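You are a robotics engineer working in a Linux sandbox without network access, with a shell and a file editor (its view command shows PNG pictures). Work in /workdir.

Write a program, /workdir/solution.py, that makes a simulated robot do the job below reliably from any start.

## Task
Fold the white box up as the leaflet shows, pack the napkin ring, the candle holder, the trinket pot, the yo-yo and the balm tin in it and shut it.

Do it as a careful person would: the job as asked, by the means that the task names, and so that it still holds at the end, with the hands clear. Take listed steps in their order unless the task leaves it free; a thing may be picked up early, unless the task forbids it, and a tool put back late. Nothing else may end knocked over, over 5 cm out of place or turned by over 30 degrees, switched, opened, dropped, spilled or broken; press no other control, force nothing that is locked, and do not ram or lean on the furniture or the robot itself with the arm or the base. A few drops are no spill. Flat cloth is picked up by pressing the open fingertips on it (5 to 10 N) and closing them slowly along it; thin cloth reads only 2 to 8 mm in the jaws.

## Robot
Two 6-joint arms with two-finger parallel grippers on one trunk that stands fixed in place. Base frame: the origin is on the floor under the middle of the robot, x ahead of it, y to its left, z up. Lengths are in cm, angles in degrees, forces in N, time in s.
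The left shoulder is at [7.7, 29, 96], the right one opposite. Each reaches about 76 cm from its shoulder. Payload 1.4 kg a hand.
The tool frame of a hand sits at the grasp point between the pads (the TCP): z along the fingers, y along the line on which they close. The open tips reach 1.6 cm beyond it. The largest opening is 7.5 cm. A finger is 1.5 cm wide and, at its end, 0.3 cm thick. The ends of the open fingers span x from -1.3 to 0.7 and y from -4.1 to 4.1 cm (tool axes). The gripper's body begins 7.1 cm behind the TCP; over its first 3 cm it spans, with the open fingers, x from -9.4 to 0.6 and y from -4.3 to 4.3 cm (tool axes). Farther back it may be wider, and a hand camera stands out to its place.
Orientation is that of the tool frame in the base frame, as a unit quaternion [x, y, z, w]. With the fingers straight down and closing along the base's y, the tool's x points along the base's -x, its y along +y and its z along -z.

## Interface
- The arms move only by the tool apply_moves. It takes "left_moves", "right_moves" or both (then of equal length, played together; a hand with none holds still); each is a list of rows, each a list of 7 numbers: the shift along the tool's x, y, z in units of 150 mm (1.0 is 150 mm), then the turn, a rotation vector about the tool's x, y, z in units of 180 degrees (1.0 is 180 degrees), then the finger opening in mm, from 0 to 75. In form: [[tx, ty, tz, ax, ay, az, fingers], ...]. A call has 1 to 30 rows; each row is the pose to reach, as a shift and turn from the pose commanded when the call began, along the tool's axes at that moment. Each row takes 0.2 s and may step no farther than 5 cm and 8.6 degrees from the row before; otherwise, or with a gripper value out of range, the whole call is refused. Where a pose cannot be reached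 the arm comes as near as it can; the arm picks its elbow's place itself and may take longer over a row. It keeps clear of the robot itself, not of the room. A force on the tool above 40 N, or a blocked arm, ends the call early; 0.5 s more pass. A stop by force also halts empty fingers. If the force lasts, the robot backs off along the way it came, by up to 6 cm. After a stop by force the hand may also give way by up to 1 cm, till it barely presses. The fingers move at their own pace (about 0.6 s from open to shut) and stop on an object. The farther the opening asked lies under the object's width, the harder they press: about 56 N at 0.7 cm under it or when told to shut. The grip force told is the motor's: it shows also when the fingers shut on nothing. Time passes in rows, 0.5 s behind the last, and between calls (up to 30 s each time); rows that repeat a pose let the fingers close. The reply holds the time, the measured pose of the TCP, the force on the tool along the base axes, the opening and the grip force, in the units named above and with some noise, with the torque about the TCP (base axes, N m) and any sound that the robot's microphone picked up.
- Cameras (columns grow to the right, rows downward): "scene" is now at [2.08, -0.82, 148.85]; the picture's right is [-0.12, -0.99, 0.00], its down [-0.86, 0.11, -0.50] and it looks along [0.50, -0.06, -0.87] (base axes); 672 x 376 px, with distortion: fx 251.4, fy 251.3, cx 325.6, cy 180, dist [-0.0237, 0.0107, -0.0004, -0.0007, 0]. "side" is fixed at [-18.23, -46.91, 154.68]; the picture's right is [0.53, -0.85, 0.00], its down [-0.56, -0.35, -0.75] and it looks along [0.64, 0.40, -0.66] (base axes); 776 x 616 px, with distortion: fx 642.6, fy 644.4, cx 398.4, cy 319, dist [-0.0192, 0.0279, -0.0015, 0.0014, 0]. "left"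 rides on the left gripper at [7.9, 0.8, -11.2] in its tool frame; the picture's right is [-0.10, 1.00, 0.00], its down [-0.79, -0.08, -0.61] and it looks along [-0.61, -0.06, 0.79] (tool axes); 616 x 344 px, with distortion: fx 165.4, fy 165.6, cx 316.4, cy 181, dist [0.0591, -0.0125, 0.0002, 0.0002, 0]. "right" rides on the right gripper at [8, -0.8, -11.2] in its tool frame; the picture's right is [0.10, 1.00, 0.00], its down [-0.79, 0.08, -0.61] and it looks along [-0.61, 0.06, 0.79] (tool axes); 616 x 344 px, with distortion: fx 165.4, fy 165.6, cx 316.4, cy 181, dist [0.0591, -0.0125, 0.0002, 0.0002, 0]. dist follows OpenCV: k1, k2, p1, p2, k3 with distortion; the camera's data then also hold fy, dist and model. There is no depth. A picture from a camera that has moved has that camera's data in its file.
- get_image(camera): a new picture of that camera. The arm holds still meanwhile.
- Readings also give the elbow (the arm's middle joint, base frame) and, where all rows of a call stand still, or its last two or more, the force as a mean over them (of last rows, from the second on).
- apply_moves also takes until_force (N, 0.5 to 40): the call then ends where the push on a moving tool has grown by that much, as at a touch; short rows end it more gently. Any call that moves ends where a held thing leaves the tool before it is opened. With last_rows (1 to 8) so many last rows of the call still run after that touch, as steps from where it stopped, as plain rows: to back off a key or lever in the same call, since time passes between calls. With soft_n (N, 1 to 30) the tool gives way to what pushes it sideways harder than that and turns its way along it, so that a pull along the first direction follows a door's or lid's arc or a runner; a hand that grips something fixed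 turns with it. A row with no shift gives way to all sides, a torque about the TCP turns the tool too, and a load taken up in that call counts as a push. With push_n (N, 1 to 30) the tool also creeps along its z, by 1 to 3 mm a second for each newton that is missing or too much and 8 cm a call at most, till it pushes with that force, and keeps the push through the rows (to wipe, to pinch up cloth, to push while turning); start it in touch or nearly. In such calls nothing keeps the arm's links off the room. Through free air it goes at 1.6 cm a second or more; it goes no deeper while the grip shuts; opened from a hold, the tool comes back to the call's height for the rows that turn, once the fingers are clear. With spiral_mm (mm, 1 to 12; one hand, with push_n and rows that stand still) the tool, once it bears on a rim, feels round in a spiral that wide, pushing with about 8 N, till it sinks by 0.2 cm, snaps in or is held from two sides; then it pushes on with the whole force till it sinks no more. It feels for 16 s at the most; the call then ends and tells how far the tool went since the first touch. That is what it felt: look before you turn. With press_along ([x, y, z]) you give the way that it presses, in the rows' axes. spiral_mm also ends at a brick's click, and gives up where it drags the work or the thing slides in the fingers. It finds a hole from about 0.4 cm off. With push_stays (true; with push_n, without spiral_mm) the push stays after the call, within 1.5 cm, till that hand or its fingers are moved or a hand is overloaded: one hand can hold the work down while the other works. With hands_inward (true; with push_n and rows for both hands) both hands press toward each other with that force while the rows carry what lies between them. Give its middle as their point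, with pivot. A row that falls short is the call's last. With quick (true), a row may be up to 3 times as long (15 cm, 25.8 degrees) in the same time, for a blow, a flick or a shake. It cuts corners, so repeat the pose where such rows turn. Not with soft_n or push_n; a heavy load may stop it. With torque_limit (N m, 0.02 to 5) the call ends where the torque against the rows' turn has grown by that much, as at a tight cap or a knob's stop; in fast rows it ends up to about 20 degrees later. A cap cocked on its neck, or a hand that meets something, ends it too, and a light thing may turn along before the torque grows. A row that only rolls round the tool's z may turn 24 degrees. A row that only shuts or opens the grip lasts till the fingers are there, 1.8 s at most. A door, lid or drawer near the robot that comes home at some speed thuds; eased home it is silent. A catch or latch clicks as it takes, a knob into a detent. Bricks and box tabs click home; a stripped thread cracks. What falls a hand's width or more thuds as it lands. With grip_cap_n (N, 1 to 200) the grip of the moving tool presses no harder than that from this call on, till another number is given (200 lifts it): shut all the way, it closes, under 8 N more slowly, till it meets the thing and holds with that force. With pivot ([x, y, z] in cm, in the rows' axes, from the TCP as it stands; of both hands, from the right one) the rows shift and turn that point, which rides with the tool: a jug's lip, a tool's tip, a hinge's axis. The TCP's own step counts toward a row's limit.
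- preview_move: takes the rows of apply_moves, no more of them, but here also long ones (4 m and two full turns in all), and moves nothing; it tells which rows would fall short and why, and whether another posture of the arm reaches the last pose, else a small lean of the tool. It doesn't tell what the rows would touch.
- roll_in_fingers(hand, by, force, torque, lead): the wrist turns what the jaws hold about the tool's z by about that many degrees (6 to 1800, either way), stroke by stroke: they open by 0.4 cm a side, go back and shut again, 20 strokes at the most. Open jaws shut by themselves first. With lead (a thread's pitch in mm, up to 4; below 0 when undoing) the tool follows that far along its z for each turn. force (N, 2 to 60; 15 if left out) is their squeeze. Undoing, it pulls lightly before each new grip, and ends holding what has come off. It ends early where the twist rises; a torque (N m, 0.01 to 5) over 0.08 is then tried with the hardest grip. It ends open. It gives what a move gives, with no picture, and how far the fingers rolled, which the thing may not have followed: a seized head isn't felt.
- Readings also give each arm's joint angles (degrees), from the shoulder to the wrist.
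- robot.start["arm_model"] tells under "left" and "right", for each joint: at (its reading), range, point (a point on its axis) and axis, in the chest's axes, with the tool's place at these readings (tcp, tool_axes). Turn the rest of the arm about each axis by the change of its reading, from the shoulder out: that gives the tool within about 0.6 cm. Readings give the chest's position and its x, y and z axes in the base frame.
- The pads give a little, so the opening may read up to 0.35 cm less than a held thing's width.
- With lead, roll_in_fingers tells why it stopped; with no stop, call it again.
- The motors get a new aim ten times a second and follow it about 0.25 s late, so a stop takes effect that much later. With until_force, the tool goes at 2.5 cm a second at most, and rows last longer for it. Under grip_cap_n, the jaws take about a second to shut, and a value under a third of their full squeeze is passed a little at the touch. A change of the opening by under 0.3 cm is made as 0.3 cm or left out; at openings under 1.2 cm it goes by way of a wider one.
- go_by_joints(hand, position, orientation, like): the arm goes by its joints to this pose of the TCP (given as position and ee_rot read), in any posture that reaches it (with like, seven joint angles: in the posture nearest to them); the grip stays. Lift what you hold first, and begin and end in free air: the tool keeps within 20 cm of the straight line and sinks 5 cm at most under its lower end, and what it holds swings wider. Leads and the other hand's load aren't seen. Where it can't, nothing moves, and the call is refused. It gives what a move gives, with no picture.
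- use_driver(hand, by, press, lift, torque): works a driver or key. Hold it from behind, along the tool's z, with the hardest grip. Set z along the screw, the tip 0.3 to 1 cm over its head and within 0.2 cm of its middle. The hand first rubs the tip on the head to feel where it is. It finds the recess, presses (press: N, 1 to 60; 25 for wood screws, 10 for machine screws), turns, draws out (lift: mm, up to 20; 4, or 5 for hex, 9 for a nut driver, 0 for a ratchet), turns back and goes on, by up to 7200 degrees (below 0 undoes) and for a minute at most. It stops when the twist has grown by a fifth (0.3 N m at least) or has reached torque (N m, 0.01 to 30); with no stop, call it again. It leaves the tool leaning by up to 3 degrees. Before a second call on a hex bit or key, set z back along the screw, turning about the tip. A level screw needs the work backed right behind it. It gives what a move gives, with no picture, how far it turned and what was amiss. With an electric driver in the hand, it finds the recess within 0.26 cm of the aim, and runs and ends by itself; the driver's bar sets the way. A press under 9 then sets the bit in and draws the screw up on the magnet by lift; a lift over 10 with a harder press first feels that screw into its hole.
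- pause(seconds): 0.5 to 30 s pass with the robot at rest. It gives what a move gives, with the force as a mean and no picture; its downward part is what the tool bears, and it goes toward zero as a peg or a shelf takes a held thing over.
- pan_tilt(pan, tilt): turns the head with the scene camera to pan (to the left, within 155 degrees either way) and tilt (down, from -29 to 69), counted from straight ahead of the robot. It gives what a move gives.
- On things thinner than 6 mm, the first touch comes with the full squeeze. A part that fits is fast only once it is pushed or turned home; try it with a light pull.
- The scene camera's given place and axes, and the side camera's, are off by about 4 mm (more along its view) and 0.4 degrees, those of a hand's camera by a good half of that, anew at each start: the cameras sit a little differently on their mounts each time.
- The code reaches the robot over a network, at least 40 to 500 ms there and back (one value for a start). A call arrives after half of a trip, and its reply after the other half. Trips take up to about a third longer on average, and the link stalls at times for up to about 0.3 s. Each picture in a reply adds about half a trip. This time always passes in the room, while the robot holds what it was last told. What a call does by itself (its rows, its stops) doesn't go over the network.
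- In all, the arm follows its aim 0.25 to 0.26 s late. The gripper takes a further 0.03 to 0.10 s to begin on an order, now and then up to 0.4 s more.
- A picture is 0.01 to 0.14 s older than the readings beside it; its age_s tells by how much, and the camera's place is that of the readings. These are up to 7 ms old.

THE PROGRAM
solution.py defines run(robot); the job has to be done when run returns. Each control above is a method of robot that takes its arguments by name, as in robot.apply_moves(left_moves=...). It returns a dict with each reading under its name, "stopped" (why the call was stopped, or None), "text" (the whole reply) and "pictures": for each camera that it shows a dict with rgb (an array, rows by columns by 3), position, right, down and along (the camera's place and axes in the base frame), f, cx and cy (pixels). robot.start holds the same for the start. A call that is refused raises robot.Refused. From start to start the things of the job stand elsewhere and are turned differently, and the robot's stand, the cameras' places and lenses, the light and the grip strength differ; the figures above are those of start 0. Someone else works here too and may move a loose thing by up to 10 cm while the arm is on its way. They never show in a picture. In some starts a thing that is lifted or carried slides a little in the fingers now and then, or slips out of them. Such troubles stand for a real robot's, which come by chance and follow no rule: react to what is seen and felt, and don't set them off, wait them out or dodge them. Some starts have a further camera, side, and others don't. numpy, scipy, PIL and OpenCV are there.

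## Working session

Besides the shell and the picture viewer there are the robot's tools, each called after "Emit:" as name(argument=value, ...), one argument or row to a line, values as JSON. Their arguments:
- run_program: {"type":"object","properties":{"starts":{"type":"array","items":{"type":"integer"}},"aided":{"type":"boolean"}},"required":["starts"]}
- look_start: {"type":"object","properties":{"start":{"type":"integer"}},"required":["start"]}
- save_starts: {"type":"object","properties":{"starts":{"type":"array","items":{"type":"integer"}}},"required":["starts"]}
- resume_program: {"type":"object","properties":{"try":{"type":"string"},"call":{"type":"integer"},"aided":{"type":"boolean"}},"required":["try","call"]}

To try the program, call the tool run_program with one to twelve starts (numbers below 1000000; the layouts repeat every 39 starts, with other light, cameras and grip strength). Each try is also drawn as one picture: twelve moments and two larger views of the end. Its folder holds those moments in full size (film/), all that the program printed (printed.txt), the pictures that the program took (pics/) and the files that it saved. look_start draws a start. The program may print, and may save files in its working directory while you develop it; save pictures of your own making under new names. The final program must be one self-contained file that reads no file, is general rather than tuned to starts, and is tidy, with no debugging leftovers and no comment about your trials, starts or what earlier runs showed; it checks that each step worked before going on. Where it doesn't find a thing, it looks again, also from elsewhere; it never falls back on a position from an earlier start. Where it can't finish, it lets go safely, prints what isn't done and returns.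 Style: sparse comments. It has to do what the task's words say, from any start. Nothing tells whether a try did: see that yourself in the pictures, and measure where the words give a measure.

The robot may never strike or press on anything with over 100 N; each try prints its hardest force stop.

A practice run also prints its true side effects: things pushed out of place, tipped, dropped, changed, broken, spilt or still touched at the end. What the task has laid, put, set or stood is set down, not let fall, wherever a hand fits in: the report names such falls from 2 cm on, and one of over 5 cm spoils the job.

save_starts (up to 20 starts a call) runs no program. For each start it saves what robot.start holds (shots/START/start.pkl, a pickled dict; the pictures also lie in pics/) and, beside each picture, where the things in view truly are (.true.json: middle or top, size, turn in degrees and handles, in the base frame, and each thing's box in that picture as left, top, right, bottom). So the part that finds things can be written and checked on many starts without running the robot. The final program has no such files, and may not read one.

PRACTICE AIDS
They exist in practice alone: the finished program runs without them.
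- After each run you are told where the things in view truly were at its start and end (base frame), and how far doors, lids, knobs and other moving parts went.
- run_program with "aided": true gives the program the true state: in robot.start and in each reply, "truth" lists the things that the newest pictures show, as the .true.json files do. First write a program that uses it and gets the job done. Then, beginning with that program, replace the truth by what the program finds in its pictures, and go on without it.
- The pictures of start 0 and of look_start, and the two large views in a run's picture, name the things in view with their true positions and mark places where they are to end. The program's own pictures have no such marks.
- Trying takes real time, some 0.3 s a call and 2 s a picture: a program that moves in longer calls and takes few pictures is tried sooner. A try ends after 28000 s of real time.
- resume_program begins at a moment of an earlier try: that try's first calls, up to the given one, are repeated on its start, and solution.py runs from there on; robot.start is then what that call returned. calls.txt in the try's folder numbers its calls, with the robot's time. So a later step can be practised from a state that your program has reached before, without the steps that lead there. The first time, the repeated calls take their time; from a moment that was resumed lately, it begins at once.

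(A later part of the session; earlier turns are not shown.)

```bash
cd /workdir; cat src/30_see.py src/35_room.py
```

```text
# ---------------------------------------------------------------- seeing

def cuboid(*spans):
    return np.stack(np.meshgrid(*spans), -1).reshape(-1, 3)


def tube(a, b, r):
    d = unit(np.subtract(b, a))
    u = unit(np.cross(d, [.3, .5, .8]))
    turn = np.linspace(0, 2 * np.pi, 10, endpoint=False)[:, None]
    ring = r * (u * np.cos(turn) + np.cross(d, u) * np.sin(turn))
    return np.concatenate([ring + p for p in np.linspace(a, b, 6)])


FINGER = np.array([[x, y, 1.6 - h] for h in (0, .7, 1.4, 2.2, 3.2, 4.4, 5.7, 7.1, 8.7)
                   for x in np.linspace(.75, max(-9.2, -.7 - 1.2 * h), 2 + int(h)) for y in (0, min(2.8, .35 + .345 * h))])
PLATFORM = cuboid(np.linspace(-10, 15.3, 6), np.linspace(-42, 42, 12), (83.5, 89))


def arm_parts(hand, q, shift, width):
    """Convex lumps that together cover an arm."""
    p, R, joints, axes = chain(hand, q)
    side = SIDE[hand]
    finger = FINGER + Y * width / 2
    tool = [finger, finger * [1, -1, 1], cuboid(np.linspace(-9.4, .8, 6), (-4.6, 0, 4.6), (-10.5, -7.1)),
            tube((-4.4, 0, -10), (-4.4, 0, -21), 3.6),
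            cuboid((6.6, 10.2), (.8 * side - 1.8, .8 * side + 1.8), (-13.8, -10.2)),
            tube((-1, 0, -15), (8, .8 * side, -12.5), 1)]
    elbow = joints[2]
    bend = elbow + rot(Z, -side * q[0]) @ rot(Y, q[1] + q[2] - 90) @ [2, 0, 6]
    links = [tube(joints[1] - Z * 6, elbow, 3.8), tube(elbow * 1.4 - bend * .4, bend * 1.4 - elbow * .4, 4.8),
             tube(bend, joints[3], 3.6), tube(joints[3], joints[4], 3.6), tube(joints[4], joints[4] + side * axes[4] * 9, 3.3)]
    return [part @ R.T + p + shift for part in tool] + [part + shift for part in links]


class View:
    """A picture, its camera's pose and what the robot itself hides in it."""

    def __init__(self, picture, p, R, slack, parts=()):
        self.rgb = picture['rgb'].astype(np.float32)
        self.p, self.R, self.slack = p, R, np.repeat(slack, 3)
        self.f = np.array([picture['f'], picture.get('fy', picture['f'])])
        self.centre = np.array([picture['cx'], picture['cy']])
        self.dist = np.array(picture.get('dist', np.zeros(5)), float)
        red, green, blue = np.moveaxis(cv2.blur(self.rgb, (5, 5)), 2, 0) + 1
        brown = (red > 1.35 * blue) & (red > 1.12 * green) & (red < 1.8 * green) & (red > 50)
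        self.wood = np.median(self.rgb[brown], 0) if brown.sum() > 500 else np.array([130., 90, 62])
        # zero on wood, lit or shaded, and about one on lit card
        pale = self.rgb[..., 2] / self.wood[2] - self.rgb[..., 0] / self.wood[0]
        self.pale = cv2.GaussianBlur(pale, (0, 0), .7) / 1.4
        red, green, blue = np.moveaxis(np.log((self.rgb + 4) / (self.wood + 4)), 2, 0)
        self.tint = cv2.GaussianBlur(np.dstack([red - green, blue - green, green]).astype(np.float32), (0, 0), .6)
        self.hidden = np.zeros(pale.shape, np.uint8)
        for part in parts:
            uv, ok = self.project(part)
            if ok.sum() > 2:
                cv2.fillConvexPoly(self.hidden, cv2.convexHull(uv[ok].astype(np.int32)), 1)
        self.hidden = cv2.dilate(self.hidden, np.ones((7, 7), np.uint8))
        self.hidden[:2] = self.hidden[-2:] = self.hidden[:, :2] = self.hidden[:, -2:] = 1

    def project(self, P):
        Q = (P - self.p) @ self.R
        xy = Q[..., :2] / np.maximum(Q[..., 2:], 1e-3)
        r = np.sum(xy ** 2, -1, keepdims=True)
        ok = (Q[..., 2] > 1) & (r[..., 0] < 12)
        k1, k2, p1, p2, k3 = self.dist
        r = np.minimum(r, 4.5)
        t = np.array([p2, p1])
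        bent = xy * (1 + k1 * r + k2 * r ** 2 + k3 * r ** 3 + 2 * (xy @ t)[..., None]) + t * r
        return np.clip(bent * self.f + self.centre, -2000, 2000), ok

    def shows(self, P):
        uv, ok = self.project(P)
        h, w = self.hidden.shape
        i = np.clip(np.rint(uv), 0, [w - 1, h - 1]).astype(int)
        return uv, ok & (self.hidden[i[..., 1], i[..., 0]] == 0)

    def sample(self, uv, image=None):
        image = self.pale if image is None else image
        return map_coordinates(image, [uv[..., 1], uv[..., 0]], order=1, mode='nearest')

    def nudge(self, step):
        self.p = self.p + step[:3]
        self.R = turned(step[3:]) @ self.R

    def likeness(self, P, tint, spread):
        """How near the picture is to a tint at these points, and which of them it shows."""
        uv, ok = self.shows(P)
        return self.sample(uv, np.exp(-np.sum(((self.tint - tint) / spread) ** 2, -1) / 2)), ok


def build_outline():
    """Points along all panel edges: panel, place, direction, and whether it is a crease."""
    rows, walls = [], np.zeros((len(PANELS), 10, 3))
    for k, (name, (parent, at, axis, poly)) in enumerate(PANELS.items()):
        poly = np.array(poly)
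        hull = ConvexHull(poly).equations
        walls[k, :len(hull)] = hull
        for a, b in zip(poly, np.roll(poly, -1, 0)):
            length = np.linalg.norm(b - a)
            along = (b - a) / length
            for t in np.arange(.3, length - .25, .45):
                p = a + along * t
                on = lambda at, axis: abs((p - at) @ [axis[1], -axis[0]]) < .01
                crease = parent is not None and on(at, axis)
                if crease or not any(v[0] == name and on(v[1], v[2]) for v in PANELS.values()):
                    rows.append([k, *p, 0, *along, 0, crease])
    rows = np.array(rows)
    return rows[:, 0].astype(int), rows[:, 1:4], rows[:, 4:7], rows[:, 7] > 0, walls


EDGE_PANEL, EDGE_AT, EDGE_ALONG, EDGE_CREASE, PANEL_WALLS = build_outline()


def lineage(name):
    return [] if name == 'floor' else [name] + lineage(PANELS[name][0])


MOVED_BY = np.array([[hinge in lineage(name) for hinge in NAMES] for name in NAMES])


def moved_by(hinges):
    return MOVED_BY[:, [NAMES.index(name) for name in hinges]].any(1)


def card_along(origin, P, Rs, ts):
    """How far along the rays through P each panel is met, with P at 1."""
    o = np.einsum('kij,ki->kj', Rs, origin - ts)
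    d = np.einsum('kij,ni->nkj', Rs, P - origin)
    t = -o[:, 2] / np.where(abs(d[..., 2]) < 1e-9, 1e-9, d[..., 2])
    xy = o[:, :2] + t[..., None] * d[..., :2]
    within = (np.einsum('nkj,kej->nke', xy, PANEL_WALLS[..., :2]) + PANEL_WALLS[..., 2]).max(2) <= 1e-6
    return np.where(within & (t > 0), t, np.inf)


def edges_in_view(view, frames, only=None, masked=True):
    """Where the picture should step down from card: panel, point, pixel and outward normal."""
    Rs, ts = (np.array([frames[n][i] for n in NAMES]) for i in (0, 1))
    pick = np.ones(len(EDGE_PANEL), bool) if only is None else only[EDGE_PANEL]
    k, crease = EDGE_PANEL[pick], EDGE_CREASE[pick]
    mid = np.einsum('nij,nj->ni', Rs[k], EDGE_AT[pick]) + ts[k]
    along = np.einsum('nij,nj->ni', Rs[k], EDGE_ALONG[pick])
    ray = mid - view.p
    depth = np.linalg.norm(ray, axis=1, keepdims=True)
    face = -Rs[k, :, 2] * np.sign(np.sum(Rs[k, :, 2] * ray, 1, keepdims=True))
    outward = np.cross(along, Rs[k, :, 2])
    across = np.cross(ray, along)
    across *= np.sign(np.sum(across * outward, 1, keepdims=True)) / (np.linalg.norm(across, axis=1, keepdims=True) + 1e-9)
    pixel = depth / view.f[0]
    P = mid + CARD / 2 * np.where(crease[:, None], across, face)
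    inner = card_along(view.p, mid - across * pixel * 1.2, Rs, ts)
    outer = card_along(view.p, mid + across * (pixel * 2 + .15), Rs, ts).min(1)
    own = inner[np.arange(len(k)), k]
    bare = np.isinf(outer) & np.isfinite(own) & (inner.min(1) > np.where(np.isfinite(own), own, 0) - .35 / depth[:, 0])
    # against other card only a cut edge shows, as a dark strip
    strip = ~crease & (-np.sum(outward * ray, 1) > .5 * depth[:, 0]) & np.isfinite(outer) & (outer > 1 + 1 / depth[:, 0])
    strip &= inner.min(1) > 1 - .6 / depth[:, 0]
    k = np.r_[k[bare | strip & np.isfinite(own)], k[strip]]
    P, along, across = (np.r_[a[bare | strip & np.isfinite(own)], b[strip]]
                        for a, b in ((P, mid - CARD / 2 * face), (along, along), (across, -across)))
    uv, ok = view.shows(P) if masked else view.project(P)
    n = (view.project(P + .05 * along)[0] - uv)[:, ::-1] * [1, -1]
    n *= np.sign(np.sum(n * (view.project(P + .05 * across)[0] - uv), 1, keepdims=True))
    n /= np.linalg.norm(n, axis=1, keepdims=True) + 1e-9
    return k[ok], P[ok], uv[ok], n[ok]


def nearest_steps(view, uv, n, reach):
    """Offset along each normal to the best step down, and its height."""
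    s = np.arange(-reach - 2, reach + 2.01, .5)
    line = view.sample(uv[:, None] + s[:, None] * n[:, None])
    step, s = line[:, :-4] - line[:, 4:], s[2:-2]
    peak = (step[:, 1:-1] >= step[:, :-2]) & (step[:, 1:-1] > step[:, 2:])
    merit = np.where(peak, np.minimum(step[:, 1:-1], .35) * np.exp(-(s[1:-1] / reach) ** 2), 0)
    i, j = np.arange(len(uv)), merit.argmax(1) + 1
    a, b, c = step[i, j - 1], step[i, j], step[i, j + 1]
    return s[j] + .25 * np.clip((a - c) / np.minimum(a - 2 * b + c, -1e-6), -1, 1), b * (merit.max(1, initial=0) > 0)


def fit(views, box, play, reaches, only=None):
    """Move box, creases and cameras till the edges lie on the pictures.

    play: how unsure x, y, yaw and each crease are. Returns the share and count of
    matched edge points, and the information matrix.
    """
    sure = np.concatenate([play] + [v.slack for v in views]) ** -2.
    total = np.zeros(len(sure))
    for reach in reaches:
        frames = box.frames()
        axes = np.array([frames[n][0] @ PANELS[n][2] for n in NAMES[1:]])
        pivots = np.array([box.on(n, *PANELS[n][1]) for n in NAMES[1:]])
        H, g, matched, expected = np.diag(sure), -sure * total, 0, 1
        for i, view in enumerate(views):
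            k, P, uv, n = edges_in_view(view, frames, only)
            off, height = nearest_steps(view, uv, n, reach)
            D = np.stack([np.sum((view.project(P + .01 * e)[0] - uv) * n, 1) for e in (X, Y, Z)], 1) * 100
            J = np.zeros((len(P), len(sure)))
            J[:, :2], J[:, 2] = D[:, :2], np.radians(np.cross(P - box.c, D)[:, 2])
            J[:, 3:17] = np.radians(np.sum(np.cross(P[:, None] - pivots, D[:, None]) * axes, 2)) * MOVED_BY[k, 1:]
            J[:, 17 + 6 * i:23 + 6 * i] = -np.c_[D, np.radians(np.cross(P - view.p, D))]
            w = np.clip((height - .05) / .25, 0, 1) / (1 + (off / max(.5, reach / 3)) ** 2) / max(1, reach / 3) ** 2
            H, g = H + J.T * w @ J, g + J.T @ (w * off)
            matched += np.sum((abs(off) < 1.2) & (height > .07))
            expected += len(P)
        step = np.linalg.solve(H, g)
        total += step
        box.c, box.yaw = box.c + [*step[:2], 0], box.yaw + step[2]
        for name, d in zip(NAMES[1:], step[3:17]):
            box.a[name] += d
        for view, d in zip(views, step[17:].reshape(-1, 6)):
            view.nudge(d)
    return matched / expected, matched, H


def scan(views, box, name, low, high, only):
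    """The crease angle that the pictures support best, and that support."""
    angles = np.arange(low, high + 1, 2.)
    support = np.zeros(len(angles))
    for i, a in enumerate(angles):
        frames = box.frames(**{name: a})
        for view in views:
            _, _, uv, n = edges_in_view(view, frames, only)
            step = view.sample(uv - n) - view.sample(uv + n)
            support[i] += np.sum(np.clip(step / .2, -.3, 1) - .2)
    return angles[support.argmax()], support.max()


def search(view, box, centres, yaws, gap=3):
    """Try the box in many places of one picture and leave it in the best."""
    soft = np.clip(cv2.GaussianBlur(view.pale, (0, 0), gap / 3) / .35, 0, 1)
    best = -np.inf, box.c, box.yaw
    for box.yaw in yaws:
        _, P, _, n = edges_in_view(view, box.frames(), masked=False)
        P, n = P[::len(P) // 80 + 1], n[::len(P) // 80 + 1] * gap
        uv, ok = view.shows(P + (centres - box.c)[:, None])
        score = np.mean((view.sample(uv - n, soft) - view.sample(uv + n, soft) - .15) * ok, 1)
        best = max(best, (score.max(), centres[score.argmax()], box.yaw), key=lambda b: b[0])
    score, box.c, box.yaw = best
    return score


def places(x, y, half_x, half_y, step):
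    return cuboid(np.arange(x - half_x, x + half_x + .01, step), np.arange(y - half_y, y + half_y + .01, step), [TABLE])


def straighten(view, box):
    """The view from a camera of unknown error, turned till the box fits; also what fit returns."""
    soft = np.clip(cv2.GaussianBlur(view.pale, (0, 0), 2.5) / .35, 0, 1)
    turns = cuboid(np.arange(-12, 12.1, 1.5), np.arange(-12, 12.1, 1.5), np.arange(-9, 10, 3)) @ view.R.T
    _, P, uv, n = edges_in_view(view, box.frames(), masked=False)
    pick = np.flatnonzero((abs(uv - view.centre) < view.centre + 40).all(1))[::3]
    pivot = view.p + view.R[:, 1] * 8
    uv, ok = view.shows((P[pick] - pivot) @ turned(turns) + pivot)
    score = np.sum((view.sample(uv - 5 * n[pick], soft) - view.sample(uv + 5 * n[pick], soft) - .15) * ok, 1) / (ok.sum(1) + 20)
    best = None
    for turn in [np.zeros(3), *turns[np.argsort(-score)[:24:2]]]:
        trial = copy.copy(view)
        trial.slack = np.repeat([1.5, 4.], 3)
        trial.nudge(np.r_[(turned(turn) - np.eye(3)) @ (view.p - pivot), turn])
        result = trial, *fit([trial], copy.deepcopy(box), np.r_[.01, .01, .01, np.full(14, .2)], [14, 11, 9, 6, 4, 3, 2, 2])
        if best is None or result[1] > best[1]:
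            best = result
        if best[1] > .88:
            break
    return best


# name: radius, height, radius of the clearest rim, and rings of a tint (from, to, tint, spread)
THINGS = {
    'balm tin': (2.4, 1.9, 2.4, [(.8, 2., (-.06, -.62, .45), (.1, .22, .5))]),
    'yo-yo': (2.5, 2.1, 2.45, [(.8, 2., (.72, .02, -.52), (.2, .12, .45))]),
    'candle holder': (2.7, 2.1, 1.85, [(.5, 1.4, (-.23, .21, .7), (.07, .07, .45)), (2.15, 2.5, (-.04, -.08, .25), (.08, .1, .45))]),
    'napkin ring': (2.3, 2., 2.3, [(1.7, 2.05, (-.17, .12, .6), (.07, .07, .4)), (.3, 1., (-.05, .03, -.3), (.15, .12, .4))]),
    'trinket pot': (2.2, 2.2, 2.2, [(.7, 1.7, (.05, .14, -.4), (.07, .07, .35))])}
LEAFLET_LEAN = .42


def circle(degrees):
    return np.stack([np.cos(np.radians(degrees)), np.sin(np.radians(degrees)), 0 * degrees], -1)


def spot(view, name, feet):
    """Which of these places a thing most likely stands on, and how well it matches."""
    _, height, rim, rings = THINGS[name]
    score = np.ones(len(feet))
    for low, high, tint, spread in rings:
        ring = (np.linspace(low, high, 3)[:, None, None] * circle(np.arange(0, 360, 30.))).reshape(-1, 3)
        like, ok = view.likeness(feet[:, None] + Z * height + ring, tint, spread)
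        score = np.minimum(score, np.sum(like * ok, 1) / np.maximum(ok.sum(1), .7 * len(ring)))
    foot = feet[score.argmax()]
    # the far half of the top's rim is the only edge that the thing's own side does not blur
    away = foot - view.p
    arc = circle(np.degrees(np.arctan2(away[1], away[0])) + np.arange(-100, 101, 8.))
    gap = max(.15, 1.1 * np.linalg.norm(away) / view.f[0])
    near = foot + cuboid(np.arange(-1.2, 1.21, .08), np.arange(-1.2, 1.21, .08), [0.])
    (inside, ok), (outside, ok_too) = (view.shows(near[:, None] + Z * height + arc * r) for r in (rim - gap, rim + gap))
    step = np.stack([view.sample(inside, plane) - view.sample(outside, plane) for plane in np.moveaxis(view.tint, 2, 0)], -1)
    way = unit(np.multiply(rings[0][2], [1, 1, .15]))
    edge = np.sum(np.sqrt(np.clip(step @ way, 0, .6)) * ok * ok_too, 1)
    return near[edge.argmax()] if (ok & ok_too).mean() > .6 else foot, score.max()


class Room:
    """Where there is bare table, and how far the leaflet lets a hand go."""

    def __init__(self, view, box):
        self.xs, self.ys = np.arange(10, 90, .5), np.arange(-55, 60, .5)
        grid = np.stack(np.meshgrid(self.xs, self.ys, [TABLE], indexing='ij'), -1)[:, :, 0]
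        like, ok = view.likeness(grid, (0, 0, 0), (.1, .1, .9))
        blank = box.distance(grid.reshape(-1, 3)).reshape(like.shape) < 1
        disc = cv2.getStructuringElement(cv2.MORPH_ELLIPSE, (19, 19))
        top = cv2.morphologyEx(((like > .4) & ok | blank).astype(np.uint8), cv2.MORPH_OPEN, np.ones((5, 5), np.uint8))
        top = cv2.morphologyEx(cv2.morphologyEx(top, cv2.MORPH_CLOSE, disc), cv2.MORPH_OPEN, disc)
        labels = cv2.connectedComponents(top)[1]
        top = labels == labels[self.cell(box.c)]
        self.inland = distance_transform_edt(top) / 2
        beyond = ~top & ok & (self.xs[:, None] > 42)
        self.far = np.where(top.any(0) & beyond.any(0), self.xs[beyond.argmax(0)], 90)
        self.right = self.ys[np.argmax(top.sum(0) > 60)]
        self.far[self.ys < self.right + 4] = 90
        near_top = (distance_transform_edt(~top) < 8) & (self.xs[:, None] < self.far - 1) & (self.ys < 40)
        self.feet = grid[near_top]

    def cell(self, P):
        return tuple(np.clip(np.rint((P[..., k] - axis[0]) * 2).astype(int), 0, len(axis) - 1) for k, axis in enumerate((self.xs, self.ys)))

    def to_leaflet(self, P):
        aside = np.arange(-6, 7)
        ahead = self.far[self.cell(P[:, None] + aside[:, None] * Y)[1]] + (P[:, 2:] - TABLE) * LEAFLET_LEAN - P[:, :1]
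        return np.maximum(.9 * ahead, abs(aside)).min()

    def gap(self, parts):
        """The least distance of an arm from leaflet, platform and table; the fingers may touch the table."""
        hand = np.concatenate(parts[:6])
        platform = np.maximum(0, np.c_[hand[:, 0] - 17.3, abs(hand[:, 1]) - 45.5, abs(hand[:, 2] - 86.5) - 3])
        return min(self.to_leaflet(np.concatenate(parts[:6] + parts[8:])), np.linalg.norm(platform, axis=1).min(),
                   np.concatenate(parts[2:6])[:, 2].min() - TABLE + 1)
```

```bash
cd /workdir; cat src/40_arm.py src/50_rig.py src/60_hands.py
```

```text
# ---------------------------------------------------------------- the arms

LAG = np.array([.05, .22, .22, .5, .4, .4])         # degrees that friction holds a joint back
STIFFNESS = np.array([350, 350, 350, 35, 20, 20.])  # N m per radian


class Arm:
    """Poses are those of the point midway between the fingertips, with the arm's errors taken out."""

    def __init__(self, rig, hand):
        self.rig, self.hand = rig, hand
        self.error = np.zeros(15)  # joint offsets, base shift, camera mount
        self.grip = min(75., 10 * self.width)
        self.contact = TIP
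        self.restart()
        self.adrift = False

    def restart(self):
        self.q = self.sent = self.read()
        self.aim, self.row = self.pose(), np.r_[self.q, self.grip]
        self.lead, self.trim, self.force = np.zeros(6), np.zeros(6), np.zeros(3)

    @property
    def width(self):
        return self.rig.last[self.hand + '_width']

    def read(self):
        last = self.rig.last
        return ik(self.hand, np.array(last[self.hand + '_position']), Rot.from_quat(last[self.hand + '_ee_rot']).as_matrix())

    def pose(self, q=None):
        p, R = fk(self.hand, (self.read() if q is None else q) + self.error[:6])
        return p + R @ TIP + self.error[6:9], R

    def joints(self, p, R):
        q = ik(self.hand, p - R @ TIP - self.error[6:9], R)
        return None if q is None else q - self.error[:6]

    def nearest_joints(self, p, R, guess):
        """Near the end of a joint's range the hand leans by a few degrees instead."""
        def misfit(q):
            tip, axes = self.pose(q)
            return np.r_[(tip - p) * 200, turn_of(axes @ R.T)]

        q = self.joints(p, R)
        if slack_in_joints(q) >= 0:
            return q
        best = least_squares(misfit, np.clip(guess, *LIMITS.T), bounds=LIMITS.T, ftol=1e-5)
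        if np.linalg.norm(best.fun) > 9:
            raise Blocked(f'the {self.hand} arm cannot reach {np.round(p)}')
        return best.x

    def parts(self, q=None, width=None):
        q = self.read() if q is None else q
        return arm_parts(self.hand, q + self.error[:6], self.error[6:9], self.width if width is None else width)

    def wind_up(self, q, force):
        """How far the soft joints must be sent past q for the contact point to push with force."""
        p, R, joints, axes = chain(self.hand, q)
        return np.degrees(np.sum(axes * np.cross(p + R @ self.contact - joints, force), 1) / 100 / STIFFNESS)

    def plan(self, *way, step=3., turn=7., hold=0, force=None, grip=None):
        """Rows through the poses (place, axes and perhaps a grip), ending with force and hold rows at rest."""
        stops, (p, R), grip = [], self.aim, self.grip if grip is None else grip
        for goal, axes, *new_grip in way:
            grip, swing = new_grip[0] if new_grip else grip, turn_of(R.T @ axes)
            n = math.ceil(max(1, np.linalg.norm(goal - p) / step, np.linalg.norm(swing) / turn))
            for t in np.arange(1, n + 1) / n:
                stops.append((self.nearest_joints(p + (goal - p) * t, R @ turned(swing * t), stops[-1][0] if stops else self.q), grip))
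            p, R = goal, axes
        stops += [(stops[-1][0] if stops else self.q, grip)] * hold
        old, new, rows = self.force, self.force if force is None else np.array(force, float), []
        for k, (q, g) in enumerate(stops):
            self.lead, self.q = np.clip(self.lead + (q - self.q) * 3, -LAG, LAG), q
            push = old + (new - old) * min(1, (k + 1) / max(1, len(stops) - hold / 2))
            rows.append(np.r_[q + self.lead + self.trim + self.wind_up(q, push), g, q])
        self.aim, self.force, self.grip = (p, R), new, grip
        return rows

    def move(self, *way, cap=None, **how):
        self.rig.play({self: self.plan(*way, **how)}, cap)

    def to(self, p, **how):
        self.move((p, self.aim[1]), **how)

    def true_up(self):
        """Make up for what the arm trails its aim by in free air."""
        self.trim = self.trim + np.clip(self.q - self.read(), -3, 3) * np.repeat([.6, .3], 3)

    def press(self, force, hold=3):
        self.move(force=-Z * force, hold=hold)

    def swing(self, p, R, **how):
        """Through free air, by the joints where the straight way is out of their range."""
        self.trim, self.contact = np.zeros(6), TIP
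        self.recover()
        try:
            self.move((p, R), **how)
        except Blocked:
            goal = self.joints(p, R)
            if self.adrift or slack_in_joints(goal) < 0:
                raise
            self.move(*(self.pose(q) for q in np.linspace(self.q, goal, 13)[1:]), **how)

    def recover(self):
        """After a stop the robot's own idea of the commanded pose is only roughly known: set it anew."""
        if self.adrift:
            p, R = fk(self.hand, self.sent)
            try:
                self.rig.call('go_by_joints', hand=self.hand, position=p.tolist(), orientation=Rot.from_matrix(R).as_quat().tolist(),
                              like=self.rig.last[self.hand + '_joint angles'])
            except self.rig.robot.Refused as why:
                log('refused', why)  #D
                return
            self.adrift = False


def row_between(hand, q0, q1):
    (p0, R0), (p1, R1) = fk(hand, q0), fk(hand, q1)
    return np.r_[(p1 - p0) @ R0 / 15, turn_of(R0.T @ R1) / 180]


class Rig:
    """The robot with both arms and its cameras, and what it knows of the box."""

    def __init__(self, robot):
        self.robot, self.last, self.heard = robot, robot.start, ''
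        self.left, self.right = self.arms = Arm(self, 'left'), Arm(self, 'right')
        self.box = Box()
        self.head_error, self.sightings, self.box_places = np.zeros(6), [], []

    def call(self, name, **arguments):
        self.last = getattr(self.robot, name)(**arguments)
        self.heard += str(self.last.get('heard') or '')

    def play(self, plans, cap=None):
        """Run both arms' rows together, in calls and steps that the robot accepts."""
        while any(plans.values()):
            count = max(map(len, plans.values()))
            plans = {arm: rows + (rows or [arm.row])[-1:] * (count - len(rows)) for arm, rows in plans.items()}
            chunk, done = {arm: [] for arm in plans}, []
            while len(done) < 30 and (not done or done[-1] < count):
                k = done[-1] if done else 0
                ends = {arm: (chunk[arm][-1][:6] if done else arm.sent, rows[k]) for arm, rows in plans.items()}
                strides = [abs(row_between(arm.hand, q, row[:6])) for arm, (q, row) in ends.items()]
                n = math.ceil(max(1, *(max(np.linalg.norm(s[:3]) * 15 / 4.6, np.linalg.norm(s[3:]) * 180 / 8.1) for s in strides)))
                for arm, (q, row) in ends.items():
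                    chunk[arm].append(np.r_[q + (row[:6] - q) / n, row[6:]])
                done.append(k + (n == 1))
            moves = {arm.hand + '_moves': [[*row_between(arm.hand, arm.sent, row[:6]).tolist(), float(row[6])] for row in rows]
                     for arm, rows in chunk.items()}
            DEV.chunk = {arm.hand: rows for arm, rows in chunk.items()}  #D
            self.call('apply_moves', **moves, **({} if cap is None else {'grip_cap_n': cap}))
            for arm, rows in chunk.items():
                arm.sent, arm.row = rows[-1][:6], rows[-1]
            why, cap = self.last['stopped'] or next((key for key in self.last if 'out of reach' in key), ''), None
            if why:
                log('  !!', why, *[v for k, v in self.last.items() if 'out of reach' in k])  #D
                for arm in self.arms:
                    arm.sent, arm.adrift = arm.read(), True
                if 'left the tool' not in why:
                    for arm in self.arms:
                        arm.restart()
                    raise Blocked(why)
                # card that springs out of the jaws ends a call as well; go on from that row
                k = done[min(len(done), max(2, int(why.split('row ')[1].split()[0]))) - 2]
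                plans = {arm: plans.get(arm, [])[k:] or [arm.row] for arm in self.arms}
            else:
                plans = {arm: rows[done[-1]:] for arm, rows in plans.items()}

    def camera_pose(self, camera, q, p, R, error):
        """Where a camera truly is that the robot believes to be at p, R."""
        if camera == 'scene':
            return p + error[:3], turned(error[3:]) @ R
        (p0, R0), (p1, R1) = fk(camera, q), fk(camera, q + error[:6])
        return p1 + error[6:9] + R1 @ ((p - p0) @ R0 + error[9:12]), R1 @ turned(error[12:]) @ R0.T @ R

    def view(self, camera):
        picture = self.robot.get_image(camera=camera)['pictures'][camera]
        arm = getattr(self, camera, None)
        u, _, v = np.linalg.svd(np.array([picture[k] for k in ('right', 'down', 'along')]).T)
        told = camera, arm and arm.read(), np.array(picture['position']), u @ v
        p, R = self.camera_pose(*told, arm.error if arm else self.head_error)
        parts = [PLATFORM] + [part for a in self.arms for k, part in enumerate(a.parts()) if a is not arm or k < 4]
        view = View(picture, p, R, (.07, .12) if arm else (.03, .02), parts)
        view.told = told
        DEV.keep(picture, view, parts)  #D
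        return view

    def sight(self, view):
        """Note where this camera is as seen from the flat blank."""
        view, share, count, H = straighten(view, self.box)
        log('  sight', view.told[0], round(share, 2), count, np.sqrt(np.diag(np.linalg.inv(H))[17:]))  #D
        if share < .85 or count < 70:
            return False
        spread = np.linalg.inv(H)[17:, 17:] + np.diag(np.repeat([.06, .12] if view.told[0] != 'scene' else [.01, .01], 3) ** 2)
        self.sightings.append((view.told, self.box.local(view.p), self.box.B.T @ view.R,
                               np.linalg.cholesky(np.linalg.inv(spread)).T, len(self.box_places) - 1))
        self.calibrate()
        return True

    def note_place(self, view):
        self.box_places.append(np.r_[self.box.c[:2], self.box.yaw])
        if not self.sight(view):
            self.box_places.pop()
            raise Failed('I cannot see the box well')

    def calibrate(self):
        """Find the errors of arms and cameras that explain all sightings of the blank."""
        def misfit(x):
            errors, rows = {'left': x[:15], 'right': x[15:30], 'scene': x[30:36]}, [x[:36] / usual]
            for told, p, R, weight, k in self.sightings:
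                *centre, yaw = x[36 + 3 * k:39 + 3 * k]
                B, (p1, R1) = rot(Z, yaw), self.camera_pose(*told, errors[told[0]])
                rows.append(weight @ np.r_[B @ p + [*centre, TABLE] - p1, turn_of(B @ R @ R1.T)])
            return np.concatenate(rows + [(x[36:] - start[36:]) / 20])

        usual = np.r_[np.tile(np.repeat([1.5, 3, .25, .2, .25], 3), 2), np.repeat([.5, .4], 3)]
        start = np.concatenate([self.left.error, self.right.error, self.head_error, *self.box_places])
        x = least_squares(misfit, start, x_scale='jac', ftol=1e-3).x
        x = least_squares(misfit, x, x_scale='jac', ftol=1e-3, loss='soft_l1', f_scale=2).x
        log('     misfit before', misfit(start)[36:][6 * len(self.sightings) - 6:][:6], 'rms', np.sqrt(np.mean(misfit(x)[36:] ** 2)).round(2))  #D
        self.left.error, self.right.error, self.head_error = x[:15], x[15:30], x[30:36]
        self.box_places = list(x[36:].reshape(-1, 3))
        self.box.c[:2], self.box.yaw = x[-3:-1], x[-1]
        for arm in self.arms:
            arm.aim = arm.pose(arm.q)

    def find_box(self, view, area, yaws):
        """Look for the box all over an area; true if one of the best places fits."""
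        tries = []
        for yaw in yaws:
            box = copy.deepcopy(self.box)
            tries.append((search(view, box, area, [yaw]), box))
        fits = []
        for _, box in sorted(tries, key=lambda t: -t[0])[:6]:
            share, count, _ = fit([copy.copy(view)], box, np.r_[2, 2, 5, self.crease_play()], [6, 5, 3, 2, 2])
            fits.append((share * min(1, count / 60), box))
        share, box = max(fits, key=lambda t: t[0])
        log('  find', round(share, 2), box.c, round(box.yaw, 1))  #D
        if share > .65:
            self.box.c, self.box.yaw = box.c, (box.yaw + 180) % 360 - 180
        return share > .65

    def crease_play(self):
        return [2. if abs(self.box.a[name]) > 3 else .2 for name in NAMES[1:]]

    def look(self, *cameras, loose=None):
        """Bring the box's place up to date, and measure the loose creases, each within its range."""
        loose = loose or {}
        views = [self.view(camera) for camera in cameras]
        for attempt in range(3):
            box, seen = copy.deepcopy(self.box), [copy.copy(view) for view in views]
            share, count, H = fit(seen, box, np.r_[1, 1, 2, self.crease_play()], [8, 5, 3, 2], ~moved_by(loose))
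            if share > .6 and count > 30 and (np.diag(np.linalg.inv(H))[:3] < [.04, .04, .3]).all():
                break
            log('  poor look', cameras, round(share, 2), count, np.diag(np.linalg.inv(H))[:3])  #D
            if 'scene' not in cameras:
                cameras, views = ('scene', *cameras), [self.view('scene')] + views
            elif not self.find_box(views[cameras.index('scene')], places(*self.box.c[:2], 13, 13, 1), self.box.yaw + np.arange(-42, 43, 6)):
                raise Failed('I cannot see the box')
        else:
            raise Failed('I cannot see the box')
        for k, (name, span) in enumerate(loose.items()):
            box.a[name], support = scan(seen, box, name, *span, moved_by([name]) & ~moved_by(list(loose)[k + 1:]))
            log(f'     scan {name} {box.a[name]:.0f} support {support:.0f}')  #D
        if loose:
            fit(seen, box, np.r_[.2, .2, .5, [2. if abs(box.a[name]) > 3 or name in loose else .2 for name in NAMES[1:]]], [2, 2])
        moved = np.linalg.norm(box.c - self.box.c) + abs(box.yaw - self.box.yaw) / 4
        self.box.c, self.box.yaw = box.c, box.yaw
        self.box.a.update({name: box.a[name] for name in loose})
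        DEV.looked(cameras, share, count, moved, loose)  #D
        return moved


# ---------------------------------------------------------------- getting about

NOTHING = np.zeros(3)
OUTLOOKS = {'left': [((38, 6, 16), lean(0)), ((38, 14, 12), roll(-45)), ((38, 14, 10), lean(-85, 30)),
                     ((41, 12, 10), lean(0, 25)), ((34, 10, 10), lean(-72, 44)), ((44, 2, 8), lean(-90))],
            'right': [((36, -12, 14), lean(20, 40)), ((38, -16, 11), lean(88, 40)), ((39, -19, 12), roll(45)),
                      ((41, -9, 10), lean(70, 22))]}


class Hands(Rig):
    """Moves that every step needs."""

    def above(self, arm, p, R, height):
        """A pose over p, drawn back along the fingers where reach or room run out."""
        def merit(top):
            q = arm.joints(top, R)
            slack = slack_in_joints(q)
            return min(1, slack / 10, self.room.gap(arm.parts(q)) / 2 if self.room and slack > 0 else 1)

        return max((p + (Z - R[:, 2] * [back, back, 0]) * (TABLE + height - p[2]) for back in (0, .4, .8, 1.3)), key=merit), R

    def rise(self, arm, height=9.):
        if arm.force.any():
            arm.move(force=NOTHING, hold=1)
        if arm.aim[0][2] < TABLE + height - .1:
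            arm.move(self.above(arm, *arm.aim, height), step=2.5)

    def hover(self, arm, p, R, grip=None, height=9.):
        self.rise(arm, min(height, 9))
        arm.swing(*self.above(arm, p, R, height), grip=grip, hold=2)

    def park(self, *arms):
        for arm in arms:
            p = np.array([27, 46 * SIDE[arm.hand], 98.])
            if np.linalg.norm(arm.aim[0] - p) > 3:
                self.rise(arm, 11)
                arm.swing(p, lean(20 * SIDE[arm.hand], 10), step=4)

    def clearance(self, arm, p, R, width, things=(), box=None):
        """The least gap that a hand in this pose leaves, or less than zero if the arm can't take it."""
        q = arm.joints(p, R)
        if slack_in_joints(q) < 3:
            return -9.
        parts = arm.parts(q, width)
        P = np.concatenate(parts[:6])
        gaps = [self.room.gap(parts) - 1, (box or self.box).distance(P, standing=True).min() - .5]
        for name in things:
            offset = P - self.things[name]
            gaps.append(np.maximum(np.hypot(*offset.T[:2]) - THINGS[name][0], offset[:, 2] - THINGS[name][1]).min())
        return min(gaps)

    def withdraw(self):
        """Let go and draw both hands back, whatever they were at."""
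        for arm in self.arms:
            arm.trim, arm.contact = np.zeros(6), TIP
            try:
                arm.move(force=NOTHING, grip=min(75, 10 * arm.width + 15) if arm.width > .15 else 0, hold=4, cap=200)
                if arm.aim[0][2] < TABLE + 20:
                    arm.to(arm.aim[0] - arm.aim[1][:, 2] * 3, step=1)
                self.rise(arm, 12)
            except Blocked:
                continue
        self.park(*self.arms)

    def learn_arm(self, arm, count):
        """Look at the flat blank from several sides, to learn how far the arm is from where it reads."""
        DEV.step('learn ' + arm.hand)  #D
        good = 0
        for (x, y, z), R in OUTLOOKS[arm.hand]:
            p = np.array([x, np.clip(self.box.c[1] + y, -12, 36 if arm is self.left else 10), TABLE + z])
            if good < count and self.clearance(arm, p, R, 7.5) > 0:
                arm.swing(p, R, grip=75, hold=2)
                view, box = self.view(arm.hand), copy.copy(self.box)
                self.check_box('scene')
                self.box.c, self.box.yaw = box.c, box.yaw
                good += self.sight(view)
        self.park(arm)
        if good < min(count, 3):
            raise Failed(f'the {arm.hand} camera does not find the box')

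    def check_box(self, *cameras, loose=None):
        self.loose = loose or self.loose
        if self.look(*cameras, loose=loose) > 2:
            raise Moved('the box has moved')

    def route(self, x, y):
        """Where on its way to x, y the box can be turned square; where and how the left hand takes it; its poses on the way."""
        box, best = self.box, (-99,)
        for aside in (0, 2, -2, 4, -4, 6, -6, 9, -9):
            stops = np.array([[*box.c[:2], box.yaw], [x + aside, y, box.yaw], [x + aside, y, 0], [x, y, 0]])
            way = [box.put(*pose) for a, b in zip(stops, stops[1:]) for pose in np.linspace(a, b, 4)[1:]]
            room = min(self.room.to_leaflet(b.corners()) for b in way) - .5
            for at, azimuth in itertools.product(((0, 17), (4, 17), (-4, 17), (0, 11), (5, 11)), (0, -45, 45, -90, 90)):
                gap = min(room, *(self.room.inland[self.room.cell(b.at(*at))] - 1 for b in way))
                for b, z in ((box, 8), (box, CARD), *((b, CARD) for b in way[::-1])):
                    if gap > best[0]:
                        gap = min(gap, self.clearance(self.left, b.at(*at, z), lean(azimuth), 0, box=b))
                if gap > best[0]:
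                    best = gap, x + aside, at, lean(azimuth), way
                if gap > .5:
                    return best[1:]
        if best[0] < -.4:
            raise Failed('there is no way to slide the box')
        return best[1:]

    def drag(self, x, y, z=CARD):
        """Slide the box to x, y by a fingertip on the lid, and turn it square about a fingertip on its middle, z high."""
        left, box = self.left, self.box
        DEV.step(f'drag {x:.1f} {y:.1f}')  #D
        x_turn, at, R, _ = self.route(x, y)
        self.park(self.right)
        self.hover(left, box.at(*at), R, grip=0, height=8)
        self.check_box('left')
        self.land(left, box.at(*at, CARD), R, force=14)
        if abs(box.yaw) > 2.5:
            self.slide([x_turn, y, TABLE] - box.c, 0)
            self.steady(self.right, 0, 0, 80 - box.yaw, 42, force=14, z=z)
            for _ in range(3):
                if abs(box.yaw) > 1.2:
                    self.slide(NOTHING, -box.yaw)
            self.park(self.right)
        for _ in range(2):
            if np.linalg.norm([x, y, TABLE] - box.c) > .5:
                self.slide([x, y, TABLE] - box.c, 0)
        left.move(left.pose(), force=NOTHING, hold=1)
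        self.rise(left)

    def slide(self, shift, turn):
        arm, box, (aim, R), tip = self.left, self.box, self.left.aim, self.left.pose()[0]
        way = [(rot(Z, turn * t) - np.eye(3)) @ (tip - box.c) + shift * t for t in (.25, .5, .75, 1)]
        arm.move(*((aim + offset, R) for offset in way), step=1, hold=2)
        for _ in range(2):
            miss = (tip + way[-1] - arm.pose()[0]) * [1, 1, 0]
            if np.linalg.norm(miss) > .2:
                arm.to(arm.aim[0] + miss * min(1, 2 / np.linalg.norm(miss)), step=.5, hold=2)
        box.c, box.yaw = box.c + shift, box.yaw + turn
        self.look('scene', 'left')
        DEV.say('slid', arms=[arm])  #D

    def land(self, arm, p, R, force):
        arm.move((p + Z * .9, R), step=2, hold=1, cap=200)
        arm.to(p, step=.4)
        arm.press(force)

    def steady(self, arm, x, y, azimuth, tilt, force=25, z=CARD):
        """Hold the box down with shut fingertips."""
        pose = x, y, z + .7 * cos_sin(tilt)[1], lean(azimuth, tilt)
        if arm.force.any() and np.linalg.norm(arm.aim[0] - self.box.at(*pose[:3])) < 1.5:
            return
        DEV.step(f'steady {arm.hand} {x} {y}')  #D
        self.hover(arm, *self.box.pose(*pose), grip=0)
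        self.check_box(arm.hand)
        self.land(arm, *self.box.pose(*pose), force=force)
        DEV.say('holds', arms=[arm])  #D
```

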